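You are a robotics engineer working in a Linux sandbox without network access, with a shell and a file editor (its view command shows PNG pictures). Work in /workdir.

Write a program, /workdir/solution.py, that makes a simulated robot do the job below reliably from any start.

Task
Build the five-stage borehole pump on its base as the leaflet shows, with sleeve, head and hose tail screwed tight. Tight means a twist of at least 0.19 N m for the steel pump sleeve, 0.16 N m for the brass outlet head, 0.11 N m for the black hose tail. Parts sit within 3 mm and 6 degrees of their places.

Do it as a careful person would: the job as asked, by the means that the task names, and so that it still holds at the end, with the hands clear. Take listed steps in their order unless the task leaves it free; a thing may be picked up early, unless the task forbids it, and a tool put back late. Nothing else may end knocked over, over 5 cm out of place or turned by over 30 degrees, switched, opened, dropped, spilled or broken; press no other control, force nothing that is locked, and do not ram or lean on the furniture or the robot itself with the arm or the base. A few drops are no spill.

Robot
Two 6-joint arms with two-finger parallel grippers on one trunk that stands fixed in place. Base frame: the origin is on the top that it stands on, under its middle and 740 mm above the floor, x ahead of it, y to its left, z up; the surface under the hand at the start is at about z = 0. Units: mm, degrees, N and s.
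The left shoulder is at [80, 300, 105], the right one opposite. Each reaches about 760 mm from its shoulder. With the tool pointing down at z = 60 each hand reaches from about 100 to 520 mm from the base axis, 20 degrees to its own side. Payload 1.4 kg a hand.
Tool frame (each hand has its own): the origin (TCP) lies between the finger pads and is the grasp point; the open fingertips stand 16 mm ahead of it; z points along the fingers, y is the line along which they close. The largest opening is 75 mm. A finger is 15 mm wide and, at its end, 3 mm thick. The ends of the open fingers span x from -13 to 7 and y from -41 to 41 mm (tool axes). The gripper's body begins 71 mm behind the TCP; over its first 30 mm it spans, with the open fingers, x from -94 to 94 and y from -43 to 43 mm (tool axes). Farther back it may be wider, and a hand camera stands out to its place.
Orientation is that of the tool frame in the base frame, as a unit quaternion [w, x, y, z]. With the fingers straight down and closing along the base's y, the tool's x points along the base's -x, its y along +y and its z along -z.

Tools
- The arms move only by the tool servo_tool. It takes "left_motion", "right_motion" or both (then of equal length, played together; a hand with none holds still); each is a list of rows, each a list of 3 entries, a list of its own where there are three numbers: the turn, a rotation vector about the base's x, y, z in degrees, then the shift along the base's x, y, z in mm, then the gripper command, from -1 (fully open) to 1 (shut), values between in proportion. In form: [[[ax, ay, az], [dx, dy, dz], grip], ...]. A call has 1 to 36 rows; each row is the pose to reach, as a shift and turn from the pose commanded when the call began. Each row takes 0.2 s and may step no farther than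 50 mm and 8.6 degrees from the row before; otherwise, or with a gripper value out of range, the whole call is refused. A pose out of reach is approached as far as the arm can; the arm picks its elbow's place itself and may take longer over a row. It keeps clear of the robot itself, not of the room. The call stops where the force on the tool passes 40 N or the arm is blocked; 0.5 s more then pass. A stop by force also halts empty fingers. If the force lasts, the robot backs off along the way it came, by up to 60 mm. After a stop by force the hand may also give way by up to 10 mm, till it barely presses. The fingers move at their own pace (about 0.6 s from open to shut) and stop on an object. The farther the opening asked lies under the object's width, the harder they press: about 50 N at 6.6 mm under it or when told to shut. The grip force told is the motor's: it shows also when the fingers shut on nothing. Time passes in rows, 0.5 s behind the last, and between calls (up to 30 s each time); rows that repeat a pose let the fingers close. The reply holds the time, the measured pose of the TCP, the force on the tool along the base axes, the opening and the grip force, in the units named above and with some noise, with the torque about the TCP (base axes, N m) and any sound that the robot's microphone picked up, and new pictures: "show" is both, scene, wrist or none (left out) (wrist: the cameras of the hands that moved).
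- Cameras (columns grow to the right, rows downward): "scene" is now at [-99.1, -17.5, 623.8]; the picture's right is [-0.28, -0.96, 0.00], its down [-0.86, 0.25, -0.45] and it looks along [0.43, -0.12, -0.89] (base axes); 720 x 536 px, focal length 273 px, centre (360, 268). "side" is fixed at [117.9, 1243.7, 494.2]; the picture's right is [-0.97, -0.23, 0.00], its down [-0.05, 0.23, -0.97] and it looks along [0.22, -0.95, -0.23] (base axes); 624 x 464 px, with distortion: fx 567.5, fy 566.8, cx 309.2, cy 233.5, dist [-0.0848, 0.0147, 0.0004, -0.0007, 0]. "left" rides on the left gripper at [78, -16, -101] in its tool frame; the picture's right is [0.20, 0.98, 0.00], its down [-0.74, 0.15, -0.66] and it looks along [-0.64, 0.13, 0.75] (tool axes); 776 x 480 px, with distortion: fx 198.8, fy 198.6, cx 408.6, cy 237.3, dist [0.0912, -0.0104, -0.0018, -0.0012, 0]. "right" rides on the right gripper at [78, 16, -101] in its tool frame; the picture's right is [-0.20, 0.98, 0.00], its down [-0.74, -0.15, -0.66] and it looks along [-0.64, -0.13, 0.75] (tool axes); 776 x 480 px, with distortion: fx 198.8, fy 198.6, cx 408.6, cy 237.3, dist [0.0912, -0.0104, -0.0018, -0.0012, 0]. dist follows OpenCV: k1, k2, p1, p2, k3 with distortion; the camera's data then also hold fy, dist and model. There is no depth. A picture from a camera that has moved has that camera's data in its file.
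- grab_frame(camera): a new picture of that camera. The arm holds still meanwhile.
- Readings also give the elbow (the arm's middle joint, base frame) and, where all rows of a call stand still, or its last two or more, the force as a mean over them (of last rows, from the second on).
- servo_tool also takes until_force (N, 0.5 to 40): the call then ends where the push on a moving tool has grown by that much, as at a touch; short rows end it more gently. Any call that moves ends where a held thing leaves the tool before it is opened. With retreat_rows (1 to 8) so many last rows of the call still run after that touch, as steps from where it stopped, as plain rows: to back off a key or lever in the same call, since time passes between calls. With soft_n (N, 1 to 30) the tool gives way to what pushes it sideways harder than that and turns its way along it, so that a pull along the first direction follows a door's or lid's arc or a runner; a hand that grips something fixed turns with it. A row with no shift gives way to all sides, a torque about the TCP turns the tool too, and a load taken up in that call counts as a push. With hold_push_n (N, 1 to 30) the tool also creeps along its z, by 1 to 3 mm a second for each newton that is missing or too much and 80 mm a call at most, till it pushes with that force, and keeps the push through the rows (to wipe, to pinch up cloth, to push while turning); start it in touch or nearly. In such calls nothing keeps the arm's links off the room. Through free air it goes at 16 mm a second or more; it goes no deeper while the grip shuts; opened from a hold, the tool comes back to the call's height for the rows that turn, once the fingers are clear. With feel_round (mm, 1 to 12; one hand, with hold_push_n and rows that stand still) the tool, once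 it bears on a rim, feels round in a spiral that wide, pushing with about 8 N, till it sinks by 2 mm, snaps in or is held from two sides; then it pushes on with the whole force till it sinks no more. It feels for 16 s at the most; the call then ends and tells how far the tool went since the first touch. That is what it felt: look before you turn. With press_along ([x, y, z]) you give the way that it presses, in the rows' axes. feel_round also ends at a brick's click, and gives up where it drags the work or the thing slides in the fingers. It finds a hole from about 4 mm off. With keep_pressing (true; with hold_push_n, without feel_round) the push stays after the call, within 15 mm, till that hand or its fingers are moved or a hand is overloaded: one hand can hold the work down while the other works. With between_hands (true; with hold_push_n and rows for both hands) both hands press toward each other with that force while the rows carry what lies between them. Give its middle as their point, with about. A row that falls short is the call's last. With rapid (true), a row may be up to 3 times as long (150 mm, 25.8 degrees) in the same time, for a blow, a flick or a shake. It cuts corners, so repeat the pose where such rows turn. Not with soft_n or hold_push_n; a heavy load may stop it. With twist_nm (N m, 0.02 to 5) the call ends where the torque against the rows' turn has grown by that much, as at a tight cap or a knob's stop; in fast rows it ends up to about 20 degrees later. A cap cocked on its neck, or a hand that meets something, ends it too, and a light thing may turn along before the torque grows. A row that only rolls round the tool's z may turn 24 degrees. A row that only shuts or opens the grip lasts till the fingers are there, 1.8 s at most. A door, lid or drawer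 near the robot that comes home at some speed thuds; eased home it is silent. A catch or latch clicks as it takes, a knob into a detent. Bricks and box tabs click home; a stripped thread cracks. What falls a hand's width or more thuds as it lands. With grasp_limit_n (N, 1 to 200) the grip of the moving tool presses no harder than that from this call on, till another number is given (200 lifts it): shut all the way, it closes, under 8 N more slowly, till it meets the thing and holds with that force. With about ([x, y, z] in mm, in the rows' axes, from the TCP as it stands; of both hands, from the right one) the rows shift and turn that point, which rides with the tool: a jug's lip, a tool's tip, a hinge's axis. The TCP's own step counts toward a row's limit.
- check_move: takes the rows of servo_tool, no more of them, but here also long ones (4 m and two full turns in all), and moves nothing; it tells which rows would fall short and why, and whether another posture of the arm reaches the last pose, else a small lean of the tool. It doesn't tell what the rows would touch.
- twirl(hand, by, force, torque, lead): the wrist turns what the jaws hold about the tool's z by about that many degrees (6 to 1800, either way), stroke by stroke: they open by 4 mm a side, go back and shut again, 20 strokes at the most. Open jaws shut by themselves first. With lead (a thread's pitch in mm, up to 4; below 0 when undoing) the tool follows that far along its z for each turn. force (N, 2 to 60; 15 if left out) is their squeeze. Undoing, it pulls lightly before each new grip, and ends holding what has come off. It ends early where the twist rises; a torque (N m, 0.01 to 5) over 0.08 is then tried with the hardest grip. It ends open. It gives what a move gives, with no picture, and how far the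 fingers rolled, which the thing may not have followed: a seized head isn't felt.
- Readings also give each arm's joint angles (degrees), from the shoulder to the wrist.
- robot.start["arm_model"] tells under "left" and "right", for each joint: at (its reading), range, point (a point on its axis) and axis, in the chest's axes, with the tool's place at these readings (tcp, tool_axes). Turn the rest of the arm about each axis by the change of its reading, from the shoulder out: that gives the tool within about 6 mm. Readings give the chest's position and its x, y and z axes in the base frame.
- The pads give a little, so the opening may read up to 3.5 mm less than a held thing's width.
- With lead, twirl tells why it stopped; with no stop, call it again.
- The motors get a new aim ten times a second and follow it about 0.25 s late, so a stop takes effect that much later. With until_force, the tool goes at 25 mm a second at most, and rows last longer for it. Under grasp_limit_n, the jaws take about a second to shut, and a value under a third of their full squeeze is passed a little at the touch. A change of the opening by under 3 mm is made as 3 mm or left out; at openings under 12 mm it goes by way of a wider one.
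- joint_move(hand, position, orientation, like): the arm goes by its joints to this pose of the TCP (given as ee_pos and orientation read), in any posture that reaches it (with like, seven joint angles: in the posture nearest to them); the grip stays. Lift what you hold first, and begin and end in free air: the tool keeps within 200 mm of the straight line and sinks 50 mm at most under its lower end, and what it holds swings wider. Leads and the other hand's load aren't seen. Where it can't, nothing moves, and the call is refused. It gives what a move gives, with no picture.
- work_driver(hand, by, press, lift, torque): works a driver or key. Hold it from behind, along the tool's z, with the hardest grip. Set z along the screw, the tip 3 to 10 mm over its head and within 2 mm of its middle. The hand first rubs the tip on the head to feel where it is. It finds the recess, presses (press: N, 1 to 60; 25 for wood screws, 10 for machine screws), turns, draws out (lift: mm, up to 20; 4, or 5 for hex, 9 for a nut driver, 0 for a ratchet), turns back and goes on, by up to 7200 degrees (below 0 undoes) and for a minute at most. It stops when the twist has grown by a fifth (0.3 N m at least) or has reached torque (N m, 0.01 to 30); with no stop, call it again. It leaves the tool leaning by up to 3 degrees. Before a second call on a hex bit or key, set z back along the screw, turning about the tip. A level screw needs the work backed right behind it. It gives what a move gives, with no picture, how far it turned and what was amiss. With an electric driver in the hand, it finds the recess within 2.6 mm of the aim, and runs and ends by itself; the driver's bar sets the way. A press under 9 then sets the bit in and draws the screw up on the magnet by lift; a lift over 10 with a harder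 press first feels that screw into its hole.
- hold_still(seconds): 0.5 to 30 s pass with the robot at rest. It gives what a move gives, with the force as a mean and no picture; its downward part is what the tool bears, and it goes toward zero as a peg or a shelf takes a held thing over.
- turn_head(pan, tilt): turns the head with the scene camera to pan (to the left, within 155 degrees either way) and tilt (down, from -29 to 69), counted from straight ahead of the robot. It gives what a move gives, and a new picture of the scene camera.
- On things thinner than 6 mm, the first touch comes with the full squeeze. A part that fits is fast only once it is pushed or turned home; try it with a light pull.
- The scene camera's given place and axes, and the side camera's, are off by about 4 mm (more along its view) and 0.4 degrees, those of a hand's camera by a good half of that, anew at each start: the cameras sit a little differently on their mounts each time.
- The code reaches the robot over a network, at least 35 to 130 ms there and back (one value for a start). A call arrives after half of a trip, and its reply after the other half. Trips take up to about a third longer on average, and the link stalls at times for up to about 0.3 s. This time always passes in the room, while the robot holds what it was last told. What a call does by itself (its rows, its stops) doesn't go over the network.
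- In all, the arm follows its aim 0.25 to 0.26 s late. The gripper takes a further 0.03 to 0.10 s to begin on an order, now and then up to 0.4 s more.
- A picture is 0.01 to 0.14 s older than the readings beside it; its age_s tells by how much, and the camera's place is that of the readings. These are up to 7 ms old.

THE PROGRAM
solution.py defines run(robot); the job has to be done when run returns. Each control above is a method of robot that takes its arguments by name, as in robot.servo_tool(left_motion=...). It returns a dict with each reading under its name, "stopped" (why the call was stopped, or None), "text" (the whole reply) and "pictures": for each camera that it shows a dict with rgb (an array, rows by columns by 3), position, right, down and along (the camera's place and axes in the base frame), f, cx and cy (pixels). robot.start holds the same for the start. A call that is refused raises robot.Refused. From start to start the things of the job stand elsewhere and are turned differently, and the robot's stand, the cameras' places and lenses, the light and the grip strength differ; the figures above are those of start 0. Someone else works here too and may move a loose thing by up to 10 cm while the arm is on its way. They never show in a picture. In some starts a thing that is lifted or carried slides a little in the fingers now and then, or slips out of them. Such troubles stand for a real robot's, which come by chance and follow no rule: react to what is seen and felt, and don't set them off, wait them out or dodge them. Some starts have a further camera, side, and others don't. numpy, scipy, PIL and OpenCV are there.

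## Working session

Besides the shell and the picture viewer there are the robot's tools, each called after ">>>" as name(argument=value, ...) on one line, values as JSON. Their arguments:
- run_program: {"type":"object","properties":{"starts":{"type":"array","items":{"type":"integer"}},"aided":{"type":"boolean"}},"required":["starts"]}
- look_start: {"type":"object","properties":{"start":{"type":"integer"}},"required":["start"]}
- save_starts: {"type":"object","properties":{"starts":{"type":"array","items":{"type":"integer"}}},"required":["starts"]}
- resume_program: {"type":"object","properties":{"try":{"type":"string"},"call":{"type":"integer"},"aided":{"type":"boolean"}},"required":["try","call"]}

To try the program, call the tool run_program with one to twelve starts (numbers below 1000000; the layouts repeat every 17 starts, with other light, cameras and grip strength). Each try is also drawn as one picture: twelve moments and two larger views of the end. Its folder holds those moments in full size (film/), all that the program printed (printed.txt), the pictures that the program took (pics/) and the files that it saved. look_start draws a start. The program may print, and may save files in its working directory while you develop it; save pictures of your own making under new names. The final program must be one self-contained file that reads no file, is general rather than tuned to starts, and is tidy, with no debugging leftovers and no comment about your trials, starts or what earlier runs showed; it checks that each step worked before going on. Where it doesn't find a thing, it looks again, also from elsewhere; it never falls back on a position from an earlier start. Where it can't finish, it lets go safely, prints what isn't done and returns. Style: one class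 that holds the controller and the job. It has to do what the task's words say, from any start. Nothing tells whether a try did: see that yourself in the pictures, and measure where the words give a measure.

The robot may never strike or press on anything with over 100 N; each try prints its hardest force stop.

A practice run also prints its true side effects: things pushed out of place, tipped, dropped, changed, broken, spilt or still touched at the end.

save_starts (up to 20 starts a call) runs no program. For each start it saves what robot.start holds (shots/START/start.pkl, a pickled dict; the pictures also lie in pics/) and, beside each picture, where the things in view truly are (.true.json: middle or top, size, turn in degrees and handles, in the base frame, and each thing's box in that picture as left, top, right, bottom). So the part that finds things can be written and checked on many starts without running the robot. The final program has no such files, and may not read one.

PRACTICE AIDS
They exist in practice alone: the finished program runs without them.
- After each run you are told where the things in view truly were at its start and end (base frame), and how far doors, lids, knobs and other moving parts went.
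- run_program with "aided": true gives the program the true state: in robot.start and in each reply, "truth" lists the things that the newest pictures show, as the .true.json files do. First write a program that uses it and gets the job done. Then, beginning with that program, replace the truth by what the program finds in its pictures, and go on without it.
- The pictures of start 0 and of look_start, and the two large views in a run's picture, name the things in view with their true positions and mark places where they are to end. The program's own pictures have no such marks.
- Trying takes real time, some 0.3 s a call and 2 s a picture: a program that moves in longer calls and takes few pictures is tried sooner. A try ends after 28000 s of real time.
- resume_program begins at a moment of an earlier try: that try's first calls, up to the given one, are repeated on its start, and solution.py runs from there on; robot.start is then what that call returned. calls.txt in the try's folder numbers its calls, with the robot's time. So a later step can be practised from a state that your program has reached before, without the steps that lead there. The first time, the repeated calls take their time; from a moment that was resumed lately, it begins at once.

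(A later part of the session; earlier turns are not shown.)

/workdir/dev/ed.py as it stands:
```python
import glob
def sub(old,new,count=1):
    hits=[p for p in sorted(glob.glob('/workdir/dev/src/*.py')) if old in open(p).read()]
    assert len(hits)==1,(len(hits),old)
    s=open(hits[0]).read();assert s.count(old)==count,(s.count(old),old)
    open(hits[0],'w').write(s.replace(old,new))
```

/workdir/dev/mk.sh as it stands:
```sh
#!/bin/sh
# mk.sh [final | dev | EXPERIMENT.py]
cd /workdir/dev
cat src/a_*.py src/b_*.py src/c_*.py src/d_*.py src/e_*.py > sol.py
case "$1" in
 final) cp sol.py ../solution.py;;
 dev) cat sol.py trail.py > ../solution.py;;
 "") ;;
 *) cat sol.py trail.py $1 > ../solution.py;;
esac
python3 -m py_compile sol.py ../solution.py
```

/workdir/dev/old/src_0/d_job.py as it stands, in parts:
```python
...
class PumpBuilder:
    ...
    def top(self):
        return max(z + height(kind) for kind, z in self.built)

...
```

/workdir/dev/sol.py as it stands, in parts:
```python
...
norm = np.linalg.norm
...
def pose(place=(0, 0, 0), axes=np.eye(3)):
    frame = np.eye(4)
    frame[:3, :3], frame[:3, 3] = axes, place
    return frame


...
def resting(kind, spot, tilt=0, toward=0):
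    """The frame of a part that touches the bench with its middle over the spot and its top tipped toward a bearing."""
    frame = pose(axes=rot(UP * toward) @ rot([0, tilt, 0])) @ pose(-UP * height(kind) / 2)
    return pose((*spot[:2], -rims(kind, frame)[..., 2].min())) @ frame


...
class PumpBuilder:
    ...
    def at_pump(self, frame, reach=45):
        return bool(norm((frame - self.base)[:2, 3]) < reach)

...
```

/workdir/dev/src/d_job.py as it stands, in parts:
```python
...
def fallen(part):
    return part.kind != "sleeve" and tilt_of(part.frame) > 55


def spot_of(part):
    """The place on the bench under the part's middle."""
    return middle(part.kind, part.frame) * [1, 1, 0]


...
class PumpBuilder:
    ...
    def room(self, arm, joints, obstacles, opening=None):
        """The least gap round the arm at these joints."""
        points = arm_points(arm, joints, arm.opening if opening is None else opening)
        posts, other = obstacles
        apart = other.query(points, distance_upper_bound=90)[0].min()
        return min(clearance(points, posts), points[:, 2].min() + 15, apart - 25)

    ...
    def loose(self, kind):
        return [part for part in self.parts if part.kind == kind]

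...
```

```bash
cd /workdir/dev; export OMP_NUM_THREADS=1; python3 - <<'E'
from ed import sub
sub('''trial.score + 0.15 * (trial is trials[0] and kind != "sleeve")))''','''trial.score))''')
sub('''        for part, known in product(found, self.parts):  # from afar, the lies of a small part look much alike
            if part.kind == known.kind != "sleeve" and norm(spot_of(part) - spot_of(known)) < 14 and fallen(known):
                part.frame = pose(spot_of(part) - spot_of(known)) @ known.frame
''','''        for part in found:  # from afar a small part's lies look alike, so it is upright till known to be otherwise
            if part.kind != "sleeve":
                known = (old.frame for old in self.loose(part.kind) if fallen(old) and apart(old, part) < 16)
                part.frame = next(known, resting(part.kind, spot_of(part)))
''')
sub('''def grounded(part):''','''def apart(part, other):
    return norm(spot_of(part) - spot_of(other))


def grounded(part):''')
sub('''        least = max(40, self.top() + 15 - part.frame[2, 3] if self.at_pump(part.frame) else 0)
''','''        least = 65 if kind in self.dropped and part.score < SET_DOWN else 40
        if self.at_pump(part.frame):
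            least = max(least, self.top() + 15 - part.frame[2, 3])
''')
sub('''CLOSE_LOOK = 3.0  # the score of a part that a hand's camera has seen from near by
''','''CLOSE_LOOK = 3.0  # the score of a part that a hand's camera has seen from near by
''')
E
sed -i 's/ and part.score < SET_DOWN else 40/ and not fallen(part) else 40/' src/d_job.py; sed -i 's/        apart = other.query/        between = other.query/; s/points\[:, 2\].min() + 15, apart - 25)/points[:, 2].min() + 15, between - 25)/' src/d_job.py; grep -n "apart" src/*.py; ./mk.sh; sed -i 's/            print(run\[-3:\],n,k,t\[.centre.\],t\[.tilt.\],\*out,flush=True)/            print(run[-3:],n,k,t["centre"],t["tilt"],[(spot_of(p)[:2].round().tolist(),round(s.belief(p),2)) for p in s.loose(k)][-1:],*out[:3],flush=True)/' t55.py; python3 t55.py 029_start200 029_start201 > /tmp/o1 2>&1 & python3 t55.py 029_start202 029_start203 > /tmp/o2 2>&1; wait; cat /tmp/o1 /tmp/o2 | grep -v "diffuser\|impeller" | cut -c1-130
```

```text
src/d_job.py:68:def apart(part, other):
src/d_job.py:364:                known = (old.frame for old in self.loose(part.kind) if fallen(old) and apart(old, part) < 16)
src/d_job.py:535:        """Places on the bench with room for the held part, well apart, those handiest for the arms first."""
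src/e_job.py:51:        for far, apart, (askew, pitch) in product((170, 210, 260, 330), (90, 75, 105, 60), aims):
src/e_job.py:52:            sight = self.facing(arm) + side * apart
200 53 head [451.0, -248.0, 24.0] 126 [([451.0, -240.0], 1.95)] **1.95t0 **1.89t0
200 57 head [183.0, -44.0, 30.0] 90 [([192.0, -44.0], 1.52)] **1.52t0 **1.48t0
200 73 tail [296.0, 423.0, 18.0] 105 [([293.0, 428.0], 0.75)] **0.75t0 dif0.71t0 dif0.55t0
201 18 tail [534.0, -133.0, 18.0] 105 [([530.0, -129.0], 1.14)] **1.14t0 dif0.84t0 dif0.76t0
201 22 tail [449.0, -244.0, 18.0] 105 [([447.0, -236.0], 0.9)] **0.90t0 dif0.82t0 dif0.75t0
201 43 strainer [521.0, 115.0, 30.0] 90 [([179.0, -34.0], 1.52)] x1.52t0 **1.49t0 x1.38t0
201 85 strainer [432.0, 216.0, 15.0] 180 [([426.0, 219.0], 1.55)] **1.55t0 x1.50t0 x1.38t0
201 85 head [551.0, 183.0, 24.0] 126 [([541.0, 188.0], 1.22)] **1.22t0
202 30 spider [493.0, 116.0, 6.0] 180 [([472.0, 112.0], 1.68)] spi1.68t0 x1.18t0 x1.18t0
202 38 spider [293.0, -20.0, 6.0] 180 [([295.0, -19.0], 1.71)] **1.71t0 **1.67t0 x1.21t0
202 69 head [271.0, 97.0, 24.0] 126 [([272.0, 98.0], 1.55)] **1.55t0
202 82 tail [323.0, 303.0, 18.0] 105 [([322.0, 301.0], np.float64(0.96))] **1.26t0 **1.19t0 x0.90t0
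202 87 tail [390.0, 3.0, 18.0] 105 [([386.0, 2.0], 1.29)] **1.29t0 x0.90t0 x0.86t0
203 70 head [320.0, 388.0, 24.0] 126 [([313.0, 387.0], np.float64(0.95))] **1.17t0
203 83 tail [315.0, 521.0, 18.0] 105 [([341.0, 211.0], 0.78)] dif0.78t0 dif0.68t0 dif0.61t0
203 127 valve [423.0, -274.0, 10.0] 110 [([416.0, -269.0], 1.19)] **1.19t0
203 139 strainer [773.0, 366.0, 30.0] 90 [([445.0, 173.0], 1.33)] x1.33t0 x1.24t0 x1.17t0
203 171 spider [601.0, 163.0, 6.0] 180 [([573.0, 163.0], 1.54)] spi1.54t0 **1.39t0 x1.37t0
```

```bash
cd /workdir; ls; ls dev dev/src; cat dev/mk.sh
```

```text
__pycache__
dev
dump.py
pics
runs
shots
solution.py
start0
dev:
__pycache__
ba.py
brief.sh
dbg.py
dims.py
dims2.py
e1.py
e2.py
e3.py
e4.py
e5.py
ed.py
kin.py
lib0.py
lst.py
m1.txt
m2.txt
mk.sh
mock.py
mont.py
old
show.py
sol.py
src
stack.py
t1.py
t10.py
t11.py
t12.py
t13.py
t14.py
t15.py
t16.py
t17.py
t18.py
t19.py
t2.py
t20.py
t21.py
t22.py
t23.py
t24.py
t25.py
t26.py
t27.py
t28.py
t29.py
t3.py
t30.py
t31.py
t32.py
t33.py
t4.py
t40.py
t41.py
t42.py
t43.py
t44.py
t45.py
t46.py
t47.py
t5.py
t50.py
t51.py
t52.py
t53.py
t54.py
t55.py
t56.py
t57.py
t58.py
t59.py
t6.py
t7.py
t8.py
t9.py
trail.py
trk.py
vis.py
x1.py
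x10.py
x11.py
x12.py
x13.py
x14.py
x2.py
x20.py
x3.py
x4.py
x5.py
x6.py
x7.py
x8.py
x9.py

dev/src:
a_geometry.py
b_vision.py
c_arm.py
d_job.py
e_job.py
#!/bin/sh
# mk.sh [final | dev | EXPERIMENT.py]
cd /workdir/dev
cat src/a_*.py src/b_*.py src/c_*.py src/d_*.py src/e_*.py > sol.py
case "$1" in
 final) cp sol.py ../solution.py;;
 dev) cat sol.py trail.py > ../solution.py;;
 "") ;;
 *) cat sol.py trail.py $1 > ../solution.py;;
esac
python3 -m py_compile sol.py ../solution.py
```

```bash
cd /workdir/dev; sh mk.sh; cat src/a_geometry.py src/b_vision.py
```

```text
"""Builds the five-stage borehole pump with two arms, by model-based vision and gentle pushes."""
from contextlib import suppress
from functools import lru_cache
from itertools import islice, product
from types import SimpleNamespace

import cv2
import numpy as np
from scipy.optimize import least_squares
from scipy.spatial import cKDTree
from scipy.spatial.transform import Rotation

# ---------------------------------------------------------------- frames (mm, degrees)

UP = np.array([0.0, 0.0, 1.0])
inv = np.linalg.inv
norm = np.linalg.norm


def unit(vector):
    return vector / np.maximum(norm(vector, axis=-1, keepdims=True), 1e-9)


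def rot(degrees):
    return cv2.Rodrigues(np.radians(np.asarray(degrees, float)))[0]


def rotvec(matrix):
    return np.degrees(Rotation.from_matrix(matrix[:3, :3]).as_rotvec())


def pose(place=(0, 0, 0), axes=np.eye(3)):
    frame = np.eye(4)
    frame[:3, :3], frame[:3, 3] = axes, place
    return frame


def spun(degrees):
    return pose(axes=rot(UP * degrees))


def apply(frame, points):
    return np.asarray(points) @ frame[:3, :3].T + frame[:3, 3]


def nudged(frame, step):
    return pose(frame[:3, 3] + step[:3], rot(step[3:]) @ frame[:3, :3])


def offset(frame, start):
    """The shift and turn that nudge start onto frame."""
    return np.r_[frame[:3, 3] - start[:3, 3], rotvec(frame[:3, :3] @ start[:3, :3].T)]


def bearing(vector):
    return np.degrees(np.arctan2(vector[1], vector[0]))


def heading(degrees):
    return rot(UP * degrees)[:, 0]


def leaning(pitch):
    """Tool axes with the fingers down, tipped toward x by pitch."""
    return rot([0, -pitch, 0]) @ np.diag([-1.0, 1, -1])


def box(xs, ys, zs):
    return np.array([(x, y, z) for x in xs for y in ys for z in zs], float)


# ---------------------------------------------------------------- the parts

# Sections of the turned parts: radius, height, and whether that corner shows as an edge
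# (1: always, 0: where it forms the silhouette, -1: never).
PROFILES = {
    "base": ((0, 7.6, 0), (40, 7.6, 0), (40, 21.5, 0), (32, 21.6, 1), (32, 30.9, 1), (26, 30.9, 0),
             (26, 57.7, 0), (26.6, 57.7, 1), (26.6, 68.5, 0), (26.5, 70.4, 1), (0, 70.4, 0)),
    "shaft": ((0, 0, 0), (5.6, 0, 0), (5.6, 92.6, 0), (3.95, 94.6, 0), (3.95, 106.9, 1), (0, 106.9, 0)),
    "strainer": ((28.4, 0, 0), (30, 0, 1), (30, 30, 1), (28.2, 30, 1)),
    "impeller": ((5.8, 0, 0), (20, 0.8, 0), (21, 0.8, 1), (21, 8.6, 1), (10.7, 8.6, 1), (10.7, 4, 0), (8.5, 4, 0),
                 (8.5, 17.7, 1), (6.1, 18.8, 0), (5.4, 18.8, 0)),
    "diffuser": ((24.7, 0, 0), (27, 0, 1), (27, 17.5, 1), (25.4, 19, 0), (23.4, 19, 0), (23.4, 17, 0),
                 (11.5, 17, 0), (11.5, 19, 0), (9, 19, 1), (9, 12.7, 0), (24.5, 12.7, 0)),
    "spider": ((22.3, 0, -1), (27, 0, 1), (27, 10.7, 0), (26, 11.9, 0), (22, 11.9, 1)),
    "sleeve": ((28, 0, 1), (30, 0, 1), (30, 127, 1), (28, 127, 1)),
    "head": ((8, 0, 0), (25.9, 0, 0), (27.2, 1.3, 0), (27.2, 9.4, 0), (30, 9.4, 1), (30, 18.9, 1), (21.1, 27, 1),
             (16.7, 27, 0), (16.7, 37, 0), (15.7, 38, 0), (14.3, 38, 1), (14.3, 27, 0), (8, 27, 0)),
    "valve": ((0, 0, 0), (12, 0, 0), (12.9, 3.7, 1), (12.8, 5.7, 0), (5.9, 5.7, 0), (5.9, 24.6, 0), (4.6, 26, 0),
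              (0, 26, 0)),
    "tail": ((17, 0, 0), (21.1, 0, 1), (21.1, 11.8, 0), (19.9, 11.8, 0), (19.9, 14.6, 0), (10.5, 18.3, 0),
             (10.5, 22, 0), (12.1, 22, 0), (10.9, 30, 0), (12, 30, -1), (10.9, 38, 0), (12, 38, -1), (10.1, 46, 0),
             (7.8, 46, 0), (7.8, 14, 0), (17, 11, 0)),
}

# Brightness, redness and yellowness against the bench's wood: lowest, highest, share of the outline.
COLOURS = {
    "strainer": ((-1.0, -0.15, -0.18), (0.4, -0.03, -0.05), 0.55),
    "impeller": ((-2, 0.27, 0.3), (1, 0.8, 2.2), 0.8),
    "diffuser": ((-0.8, -0.25, -0.29), (0.25, -0.13, -0.17), 0.75),
    "diffuser, close up": ((-1.3, -0.25, -0.29), (0.25, -0.06, -0.09), 0.75),
    "spider": ((0.2, -0.2, -0.2), (1, -0.07, -0.06), 0.45),
    "sleeve": ((-0.7, -0.19, -0.21), (0.9, -0.04, -0.05), 0.65),
    "head": ((-1.1, -0.1, 0.2), (0.8, 0.22, 1.2), 0.75),
    "valve": ((-1.2, 0.55, -0.12), (0.3, 1.4, 0.25), 0.7),
    "tail": ((-1.8, -0.2, -0.25), (-0.55, -0.04, -0.08), 0.75),
    "wood": ((-0.6, -0.04, -0.04), (0.35, 0.04, 0.04), 1),
}

WEIGHTS = {"strainer": 0.5, "sleeve": 2.0, "head": 4.0}  # N

# The tilts, other than upright, at which a part can come to rest and look different.
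TILTS = {"strainer": (90,), "impeller": (90, 144, 180), "diffuser": (90, 180), "spider": (90,), "sleeve": (90,),
         "head": (90, 126, 180), "valve": (108,), "tail": (90, 108, 180)}

SHAFT_FOOT = 70.4
SHAFT_TOP = 177.3
BARE_BASE = (("base", 0), ("shaft", SHAFT_FOOT))


def height(kind):
    return max(z for _, z, _ in PROFILES[kind])


def radius(kind):
    return max(r for r, _, _ in PROFILES[kind])


def middle(kind, frame):
    return apply(frame, UP * height(kind) / 2)


def tilt_of(frame):
    return np.degrees(np.arccos(np.clip(frame[2, 2], -1, 1)))


def rims(kind, frame):
    turn = np.linspace(0, 2 * np.pi, 24, endpoint=False)
    return apply(frame, [np.c_[r * np.cos(turn), r * np.sin(turn), 0 * turn + z] for r, z, _ in PROFILES[kind]])


def resting(kind, spot, tilt=0, toward=0):
    """The frame of a part that touches the bench with its middle over the spot and its top tipped toward a bearing."""
    frame = pose(axes=rot(UP * toward) @ rot([0, tilt, 0])) @ pose(-UP * height(kind) / 2)
    return pose((*spot[:2], -rims(kind, frame)[..., 2].min())) @ frame


def lies(kind):
    """The tilts and bearings at which a part can lie; the sleeve looks the same from both ends."""
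    bearings = range(0, 180, 10) if kind == "sleeve" else range(0, 360, 15)
    return [(0, 0)] + [(tilt, toward) for tilt in TILTS[kind] for toward in (bearings if tilt < 180 else [0])]


@lru_cache(None)
def section(kind):
    """The part's section as a mask of 0.1 mm cells, a little shrunk."""
    corners = np.array(PROFILES[kind])[:, :2]
    grid = np.zeros((int(height(kind) * 10) + 41, int(radius(kind) * 10) + 21), np.uint8)
    cv2.fillPoly(grid, [np.round(corners * 10 + [0, 20]).astype(np.int32)], 1)
    return cv2.erode(grid, np.ones((5, 5), np.uint8))


def covered(kind, points, eye):
    """Which of the points the part hides from the eye, all in the part's frame."""
    grid = section(kind)
    ray = unit(eye - points)
    half = np.array([grid.shape[1], grid.shape[1], grid.shape[0] / 2]) / 10
    slabs = (np.array([-half, half])[:, None] + UP * (half[2] - 2) - points) / np.where(abs(ray) < 1e-6, 1e-6, ray)
    near = np.maximum(slabs.min(0).max(1), 0)
    far = np.minimum(slabs.max(0).min(1), norm(eye - points, axis=1))
    steps = (near[:, None] + (far - near)[:, None] * np.linspace(0, 1, 80) ** 1.3).astype(np.float32)
    x, y, z = (10 * points.T).astype(np.float32)[..., None] + steps * (10 * ray.T).astype(np.float32)[..., None]
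    return cv2.remap(grid, np.sqrt(x * x + y * y), z + 20, cv2.INTER_NEAREST).any(1) & (far > near)


def strokes(corners, spacing):
    """Points along a polyline, each followed by its tangent."""
    corners, rows = np.array(corners, float), []
    for first, last in zip(corners, corners[1:]):
        count = max(1, int(norm(last - first) / spacing))
        share = (np.arange(count)[:, None] + 0.5) / count
        rows.append(np.c_[first + share * (last - first), unit(last - first) + 0 * share])
    return np.vstack(rows)


def circle(centre, size, spacing, start=0.0):
    turn = start + np.linspace(0, 2 * np.pi, max(8, int(2 * np.pi * size / spacing)), endpoint=False)
    out = np.c_[np.cos(turn), np.sin(turn), 0 * turn]
    return np.c_[centre + size * out, np.cross(UP, out)]


def outline(kind, eye, spacing):
    """Points and tangents of a part's rims and flanks, as seen from the eye."""
    profile, rows = PROFILES[kind], []
    toward, away = np.arctan2(eye[1], eye[0]), max(np.hypot(eye[0], eye[1]), 1e-6)
    for (r, z, shows), (r2, z2, _) in zip(profile, profile[1:]):
        grazing = (r + (r2 - r) * (eye[2] - z) / (z2 - z)) / away if z2 - z > 2.5 and r > 0 else 2
        for side in (-1, 1) if abs(grazing) < 1 else ():
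            out = heading(np.degrees(toward + side * np.arccos(grazing)))
            rows.append(strokes([out * r + UP * z, out * r2 + UP * z2], spacing))
    corners = np.array(profile)[:, :2]
    for (r, z, shows), before, after in zip(profile, np.roll(corners, 1, 0), np.roll(corners, -1, 0)):
        (dr, dz), (dr2, dz2) = (r, z) - before, after - (r, z)
        if shows > 0 or shows == 0 and r > 0 and dr * dz2 > dz * dr2:
            ring = circle(UP * z, r, spacing, toward)
            out, up = ring[:, :2] @ eye[:2] / r - r, eye[2] - z
            rows.append(ring if shows else ring[(out * dz - up * dr) * (out * dz2 - up * dr2) < 0])
    if kind == "base":
        rows += plate_outline(eye, spacing)
    return np.vstack(rows)


def plate_outline(eye, spacing):
    """The base's square plate with its label and four washers."""
    label = [(-52, 37.2, 7.5), (-44.5, 37.2, 7.5), (-44.5, -37.2, 7.5), (-52, -37.2, 7.5)]
    rows = [strokes(label + label[:1], spacing)]
    square = np.array([(1, 1, 0), (-1, 1, 0), (-1, -1, 0), (1, -1, 0)])
    for first, last in zip(square, np.roll(square, -1, 0)):
        level = UP * (0 if (first + last) @ eye / 2 > 57.5 else 7.5)
        rows.append(strokes([first * 57.5 + level, last * 57.5 + level], spacing))
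        centre = first * 48 + UP * 8
        washer = circle(centre, 7.05, spacing)
        rows.append(washer[(washer[:, :2] - centre[:2]) @ unit((eye - centre)[:2]) > -2])
    return rows


def shape(shown, hiding=()):
    """An edge model of parts on one axis, each given as (kind, height of its foot)."""
    return SimpleNamespace(shown=tuple(shown), hiding=tuple(shown) + tuple(hiding), fixed=None)


def lone(kind):
    return shape([(kind, 0)])


def edges(model, view, frame):
    """The model's visible edge points and their tangents, in its own frame."""
    if model.fixed is not None:
        return model.fixed
    eye = apply(inv(frame), view.frame[:3, 3])
    spacing = 2 * norm(eye) / view.focal[0]
    rows = np.vstack([outline(kind, eye - UP * z, spacing) + [0, 0, z, 0, 0, 0] for kind, z in model.shown])
    seen = np.ones(len(rows), bool)
    for kind, z in model.hiding:
        seen &= ~covered(kind, rows[:, :3] - UP * z, eye - UP * z)
    return rows[seen]


# ---------------------------------------------------------------- pictures


def make_view(picture, frame=None):
    if frame is None:
        axes = np.array([picture["right"], picture["down"], picture["along"]], float).T
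        frame = pose(picture["position"], Rotation.from_matrix(axes).as_matrix())
    rgb = np.asarray(picture["rgb"], np.float32)
    dist = picture.get("dist")
    return SimpleNamespace(rgb=rgb, frame=frame, hidden=np.zeros(rgb.shape[:2], np.uint8), tones=None, field=None,
                           focal=np.array([picture["f"], picture.get("fy") or picture["f"]]),
                           centre=np.array([picture["cx"], picture["cy"]]),
                           dist=np.zeros(5) if dist is None else np.array(dist, float))


def project(view, points):
    local = (np.asarray(points, float) - view.frame[:3, 3]) @ view.frame[:3, :3]
    depth = np.maximum(local[..., 2], 1.0)
    x, y = local[..., 0] / depth, local[..., 1] / depth
    k1, k2, p1, p2, k3 = view.dist
    r2 = np.minimum(x * x + y * y, 6.0)
    gain = 1 + r2 * (k1 + r2 * (k2 + r2 * k3)) + np.clip(2 * (p1 * y + p2 * x), -0.05, 0.05)
    return np.stack([x * gain + p2 * r2, y * gain + p1 * r2], -1) * view.focal + view.centre


def rays(view, pixels):
    matrix = np.array([[view.focal[0], 0, view.centre[0]], [0, view.focal[1], view.centre[1]], [0, 0, 1]])
    flat = cv2.undistortPointsIter(np.asarray(pixels, float).reshape(-1, 1, 2), matrix, view.dist, None, None,
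                                   (cv2.TERM_CRITERIA_COUNT, 20, 0))[:, 0]
    return (np.c_[flat, np.ones(len(flat))] @ view.frame[:3, :3].T).reshape(np.shape(pixels)[:-1] + (3,))


def on_level(view, pixels, level):
    ray = rays(view, pixels)
    return view.frame[:3, 3] + ray * (level - view.frame[2, 3]) / np.minimum(ray[..., 2:], -1e-3)


def sample(image, pixels):
    flat = np.asarray(pixels, np.float32).reshape(len(pixels), -1, 2)
    values = cv2.remap(image, flat, None, cv2.INTER_CUBIC, borderMode=cv2.BORDER_REPLICATE)
    return values.reshape(np.shape(pixels)[:-1] + image.shape[2:])


def cut(image, corner, size):
    """A window of the image, black where it overhangs."""
    shift = np.array([[1.0, 0, -corner[0]], [0, 1, -corner[1]]])
    return cv2.warpAffine(image, shift, tuple(map(int, size)), flags=cv2.INTER_NEAREST)


def visible(view, pixels):
    rows, columns = view.hidden.shape
    cells = np.clip(np.round(pixels).astype(int), 0, [columns - 1, rows - 1])
    inside = (pixels > 4).all(-1) & (pixels < [columns - 5, rows - 5]).all(-1)
    return inside & (view.hidden[cells[..., 1], cells[..., 0]] == 0)


def paint(mask, view, points, margin=0, corner=(0, 0), value=1):
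    """Fills the picture of the points' convex hull, and margin pixels round it."""
    points = points[apply(inv(view.frame), points)[:, 2] > 5]
    if len(points) > 2:
        hull = cv2.convexHull(np.round(np.clip(project(view, points) - corner, -9999, 9999)).astype(np.int32))
        cv2.fillConvexPoly(mask, hull, value)
        if margin:
            cv2.polylines(mask, [hull], True, value, 2 * margin)


def paint_part(mask, view, kind, frame, margin=0, corner=(0, 0), value=1):
    rings = rims(kind, frame)
    for pair in zip(rings, rings[1:]):
        paint(mask, view, np.vstack(pair), margin, corner, value)


def tones(view):
    """Brightness, redness and yellowness of each pixel, as log ratios to the bench's wood."""
    if view.tones is None:
        log = np.log(view.rgb + 8)
        raw = np.dstack([log.mean(2), log[..., 0] - log[..., 1], log[..., 1] - log[..., 2]])
        pixels = project(view, np.mgrid[100:600:10, -560:500:10, 0:1].reshape(3, -1).T)
        pixels = pixels[visible(view, pixels)]
        seen = sample(raw, pixels) if len(pixels) > 50 else raw[view.hidden == 0][::80]
        wood = np.array([4.8, 0.19, 0.2])
        for band in (0.09, 0.06, 0.04):
            like = (abs(seen - wood)[:, 1:] < band).all(1)
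            wood = np.median(seen[like], 0) if like.sum() > 10 else wood
        view.tones = raw - wood.astype(np.float32)
    return view.tones


def coloured(view, kind):
    low, high = np.array(COLOURS[kind][:2], np.float32)
    beyond = np.maximum(np.maximum(low - tones(view), tones(view) - high), 0) / np.float32([0.1, 0.02, 0.02])
    return np.exp(-(beyond ** 2).sum(2))


def own_colour(view, kind):
    return coloured(view, kind) * (view.hidden == 0) * (1 - 0.7 * coloured(view, "wood"))


def likeness(view, kind, frame):
    """How much of the part's colour shows within its outline, 1 being the usual share."""
    inside = np.zeros_like(view.hidden)
    paint_part(inside, view, kind, frame)
    inside = inside > view.hidden
    colour = "diffuser, close up" if kind == "diffuser" else kind
    return own_colour(view, colour)[inside].sum() / max(inside.sum(), 1) / COLOURS[colour][2]


def direction_code(double):
    fourfold = double ** 2
    return np.stack([double.real, double.imag, fourfold.real, fourfold.imag], -1).astype(np.float32) / 2 ** 0.5


def edge_field(view):
    """The picture's thin edges, each with its direction coded in four channels."""
    if view.field is None:
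        image = cv2.GaussianBlur(tones(view) * np.float32([1, 1.5, 1.5]), (0, 0), 0.6)
        dx, dy = (cv2.Scharr(image, -1, *order, scale=1 / 32) for order in ((1, 0), (0, 1)))
        double = (dx * dx - dy * dy).sum(2) + 2j * (dx * dy).sum(2)
        power = abs(double) + 1e-9
        rows, columns = np.indices(power.shape, np.float32)
        across = np.sqrt(double / power).astype(np.complex64)
        beside = np.maximum(*(cv2.remap(power, columns + step.real, rows + step.imag, cv2.INTER_LINEAR)
                              for step in (across, -across)))
        strength = power / (power + 0.035 ** 2) * np.minimum(power / (beside + 1e-9), 1) ** 2 * (view.hidden == 0)
        view.field = cv2.GaussianBlur(direction_code(double / power) * strength[..., None], (0, 0), 0.6)
    return view.field


# ---------------------------------------------------------------- fitting models to pictures


def in_picture(view, rows, frame):
    """Of the edge points that the view shows: places, pixels and normals."""
    points = apply(frame, rows[:, :3])
    pixels = project(view, points)
    along = unit(project(view, points + 0.05 * rows[:, 3:] @ frame[:3, :3].T) - pixels)
    shown = visible(view, pixels)
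    return points[shown], pixels[shown], along[shown][:, ::-1] * [1, -1]


def nearest_edges(view, pixels, normals, reach):
    """How far along each normal the best colour edge lies, and how clear it is (0 to 1)."""
    offsets = np.arange(-np.ceil(reach) - 1, np.ceil(reach) + 1.1, 0.5)
    along = normals[:, ::-1] * [1, -1]
    spots = (pixels[:, None, None] + offsets[:, None, None] * normals[:, None, None]
             + np.array([-1, 0, 1])[:, None] * along[:, None, None])
    colours = sample(view.rgb, spots).mean(2)
    change = colours[:, 2:] - colours[:, :-2]
    grey = change.mean(2, keepdims=True)
    slope = np.sqrt(grey[..., 0] ** 2 + 2 * ((change - grey) ** 2).sum(2))
    left, mid, right = slope[:, :-2], slope[:, 1:-1], slope[:, 2:]
    place = offsets[2:-2] + 0.25 * np.clip((right - left) / np.maximum(2 * mid - left - right, 1e-6), -1, 1)
    clear = mid ** 2 / (mid ** 2 + 6.0 ** 2) * ((mid >= left) & (mid > right))
    best = np.argmax(clear * mid ** 0.3 * np.exp(-(place / reach) ** 2), 1)
    index = np.arange(len(pixels))
    return place[index, best], clear[index, best]


def fit(view, model, frame, prior, slack, reaches=(2.5, 2, 1.5, 1.5)):
    """Moves a model's frame till its edges lie on the picture's. slack: its likely offset from prior, per axis."""
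    stiff = np.diag(1 / np.array(slack, float) ** 2)
    for k, reach in enumerate(reaches):
        if k % 2 == 0:
            rows = edges(model, view, frame)
        points, pixels, normals = in_picture(view, rows, frame)
        if len(points) < 8:
            return SimpleNamespace(frame=prior, score=0.0, weight=stiff, loose=np.eye(6))
        gap, clear = nearest_edges(view, pixels, normals, reach)
        pull = ((project(view, points + 0.01 * np.eye(3)[:, None]) - pixels) * normals).sum(2).T / 0.01
        slopes = np.c_[pull, np.radians(np.cross(points - frame[:3, 3], pull))]
        drift, step = offset(frame, prior), np.zeros(6)
        for width in (1.0, 0.7, 0.5, 0.5):
            trust = 2 * clear / (1 + ((gap - slopes @ step) / (width * reach)) ** 2) ** 2
            weight = slopes.T @ (trust[:, None] * slopes) + stiff
            step = np.linalg.solve(weight, slopes.T @ (trust * gap) - stiff @ drift)
        frame = nudged(frame, step)
    score = np.sum(clear * np.exp(-((gap - slopes @ step) / 0.8) ** 2)) / max(len(gap), min(0.3 * len(rows), 60))
    loose = np.linalg.cholesky(inv(slopes.T @ slopes / len(gap) + 2 * stiff))
    return SimpleNamespace(frame=frame, score=score, weight=weight, loose=loose)


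def match_map(view, model, frame, reach):
    """How well the model's edges match for each shift in the picture, up to reach pixels."""
    rows = edges(model, view, frame)
    _, pixels, normals = in_picture(view, rows, frame)
    if len(pixels) < 8:
        return np.zeros((2 * reach + 1, 2 * reach + 1), np.float32)
    cells = np.round(pixels).astype(int)
    corner, size = cells.min(0), np.ptp(cells, axis=0) + 1
    stencil = np.zeros((size[1], size[0], 4), np.float32)
    np.add.at(stencil, tuple((cells - corner).T[::-1]), direction_code((normals @ [1, 1j]) ** 2))
    window = cut(edge_field(view), corner - reach, size + 2 * reach)
    return cv2.matchTemplate(window, stencil, cv2.TM_CCORR) / max(len(pixels), 0.6 * len(rows))


def find(view, model, prior, slack, turns=(np.zeros(3),), tries=4):
    """Searches round the prior frame for a model and fits the best matches."""
    anchor = edges(model, view, prior)[:, :3].mean(0)
    eye, sight = view.frame[:3, 3], apply(prior, anchor) - view.frame[:3, 3]
    far, spread = norm(sight), 2.5 * max(slack[:3])
    reach = int(spread / far * view.focal[0] * 1.2) + 2
    depths = 0 if slack[2] < 1 else min(int(spread / far / 0.025), 5)
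    trials = []
    for turn in turns:
        for depth in np.arange(-depths, depths + 1) * 0.025:
            trial = pose(sight * depth) @ nudged(prior, np.r_[0, 0, 0, turn])
            _, score, _, place = cv2.minMaxLoc(match_map(view, model, trial, reach))
            spot = apply(trial, anchor)
            ray = unit(rays(view, project(view, spot) + place - reach))
            length = (spot - eye)[2] / ray[2] if slack[2] < 1 else norm(spot - eye)
            trials.append((score, pose(eye + ray * length - spot) @ trial))
    trials.sort(key=lambda trial: -trial[0])

    def merit(found):
        return found.score - 0.004 * np.sum((offset(found.frame, prior) / slack) ** 2)

    best = max((fit(view, model, frame, prior, slack) for _, frame in trials[:3] + [(0, prior)]), key=merit)
    chance = np.random.default_rng(0)
    for _ in range(tries):  # parallel edges can trap a fit, so start again a few pixels off
        start = nudged(best.frame, best.loose @ chance.normal(size=6) * chance.uniform(0.5, 1.3))
        best = max(best, fit(view, model, start, prior, slack, (4, 3, 2, 1.5, 1.5)), key=merit)
    return best


def find_base(view):
    """The pump's base in a scene picture, or None."""
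    brass = cv2.blur(coloured(view, "head"), (7, 7)) > 0.5
    _, _, stats, centres = cv2.connectedComponentsWithStats(brass.astype(np.uint8))
    spots = [on_level(view, centre, 55) * [1, 1, 0] for centre in centres[1:][stats[1:, 4] > 40]]
    yaws = UP * np.arange(-20, 21, 5)[:, None]
    found = [find(view, shape(BARE_BASE), pose(spot), [12, 12, 0.1, 0.1, 0.1, 10], yaws)
             for spot in spots if 150 < spot[0] < 560 and abs(spot[1]) < 450]
    best = max(found, key=lambda result: result.score, default=None)
    return best.frame if best and best.score > 0.4 else None


def bare_wood(view):
    """Where the picture shows the bench's top, without specks of like colour elsewhere."""
    wood = (cv2.blur(coloured(view, "wood"), (3, 3)) > 0.4) & (view.hidden == 0)
    _, labels, stats, _ = cv2.connectedComponentsWithStats(wood.astype(np.uint8))
    return wood & (stats[labels, 4] > 400)


def find_furniture(view):
    """A mask of the big things round the bench in a scene picture, and posts along their fronts.

    The posts are stepped, as the one such thing within reach is the leaflet's stand, which leans back.
    """
    size = int(0.135 * view.focal[0]) | 1
    other = ~bare_wood(view) & (view.hidden == 0)
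    big = cv2.morphologyEx(other.astype(np.uint8), cv2.MORPH_OPEN, np.ones((size, 2 * size + 1), np.uint8))
    rows, columns = np.nonzero((big[:-1] > big[1:]) & (np.arange(big.shape[1]) % 6 == 0))
    fronts = on_level(view, np.c_[columns, rows], 0) if len(rows) else np.zeros((0, 3))
    return big, [(x + back, y, 25, top) for x, y, _ in fronts if 250 < x < 850 and abs(y) < 750
                 for back, top in ((30, 50), (45, 260))]


def colour_map(view, kind, colour, clutter, frame, reach):
    """The part's colour inside its outline less the clutter round it, for each shift."""
    pixels = np.clip(project(view, rims(kind, frame).reshape(-1, 3)), -100, 900)
    corner, size = pixels.min(0).astype(int) - 8, np.ptp(pixels, axis=0).astype(int) + 18
    inside = np.zeros(size[::-1], np.uint8)
    paint_part(inside, view, kind, frame, corner=corner)
    rim = cv2.dilate(inside, np.ones((13, 13), np.uint8)) - cv2.dilate(inside, np.ones((5, 5), np.uint8))
    within, around = (cv2.matchTemplate(cut(image, corner - reach, size + 2 * reach),
                                        np.float32(mask / max(mask.sum(), 1)), cv2.TM_CCORR)
                      for image, mask in ((colour, inside), (clutter, rim)))
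    return np.minimum(within / COLOURS[kind][2], 1) - 1.5 * np.maximum(around - 0.25, 0)


def spot_parts(view, kind, region, clutter, any_way_up):
    """Likely parts of this kind on the bench, within a region of the picture."""
    colour = own_colour(view, kind)
    size = int(1.2 * radius(kind) * view.focal[0] / view.frame[2, 3]) | 1
    share = cv2.blur(colour, (size, size)) * region * (cv2.blur(clutter, (4 * size + 1,) * 2) < 0.75)
    found = []
    for _ in range(20):
        _, most, _, pixel = cv2.minMaxLoc(share)
        if most < 0.33 * COLOURS[kind][2]:
            break
        cv2.circle(share, pixel, size + 1, 0, -1)
        reach, trials = int(size * max(1, height(kind) / radius(kind) / 2)) + 2, []
        for lie in lies(kind) if any_way_up else [(0, 0)]:
            level = middle(kind, resting(kind, (0, 0), *lie))[2]
            frame = resting(kind, on_level(view, pixel, level), *lie)
            scores = colour_map(view, kind, colour, clutter, frame, reach)
            scores += 1.5 * match_map(view, lone(kind), frame, reach)
            _, score, _, place = cv2.minMaxLoc(scores)
            frame = resting(kind, on_level(view, np.add(pixel, place) - reach, level), *lie)
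            trials.append(SimpleNamespace(kind=kind, frame=frame, score=score))
        found.append(max(trials, key=lambda trial: trial.score))
        paint_part(share, view, kind, found[-1].frame, value=0)
    return found


def find_part(view, kind, frame, slack, turns=(np.zeros(3),)):
    """Searches round a frame for a part, turning it about its middle."""
    centre = pose(UP * height(kind) / 2)
    found = find(view, shape([(kind, -centre[2, 3])]), frame @ centre, slack, turns)
    return SimpleNamespace(kind=kind, frame=found.frame @ inv(centre), score=found.score)
```

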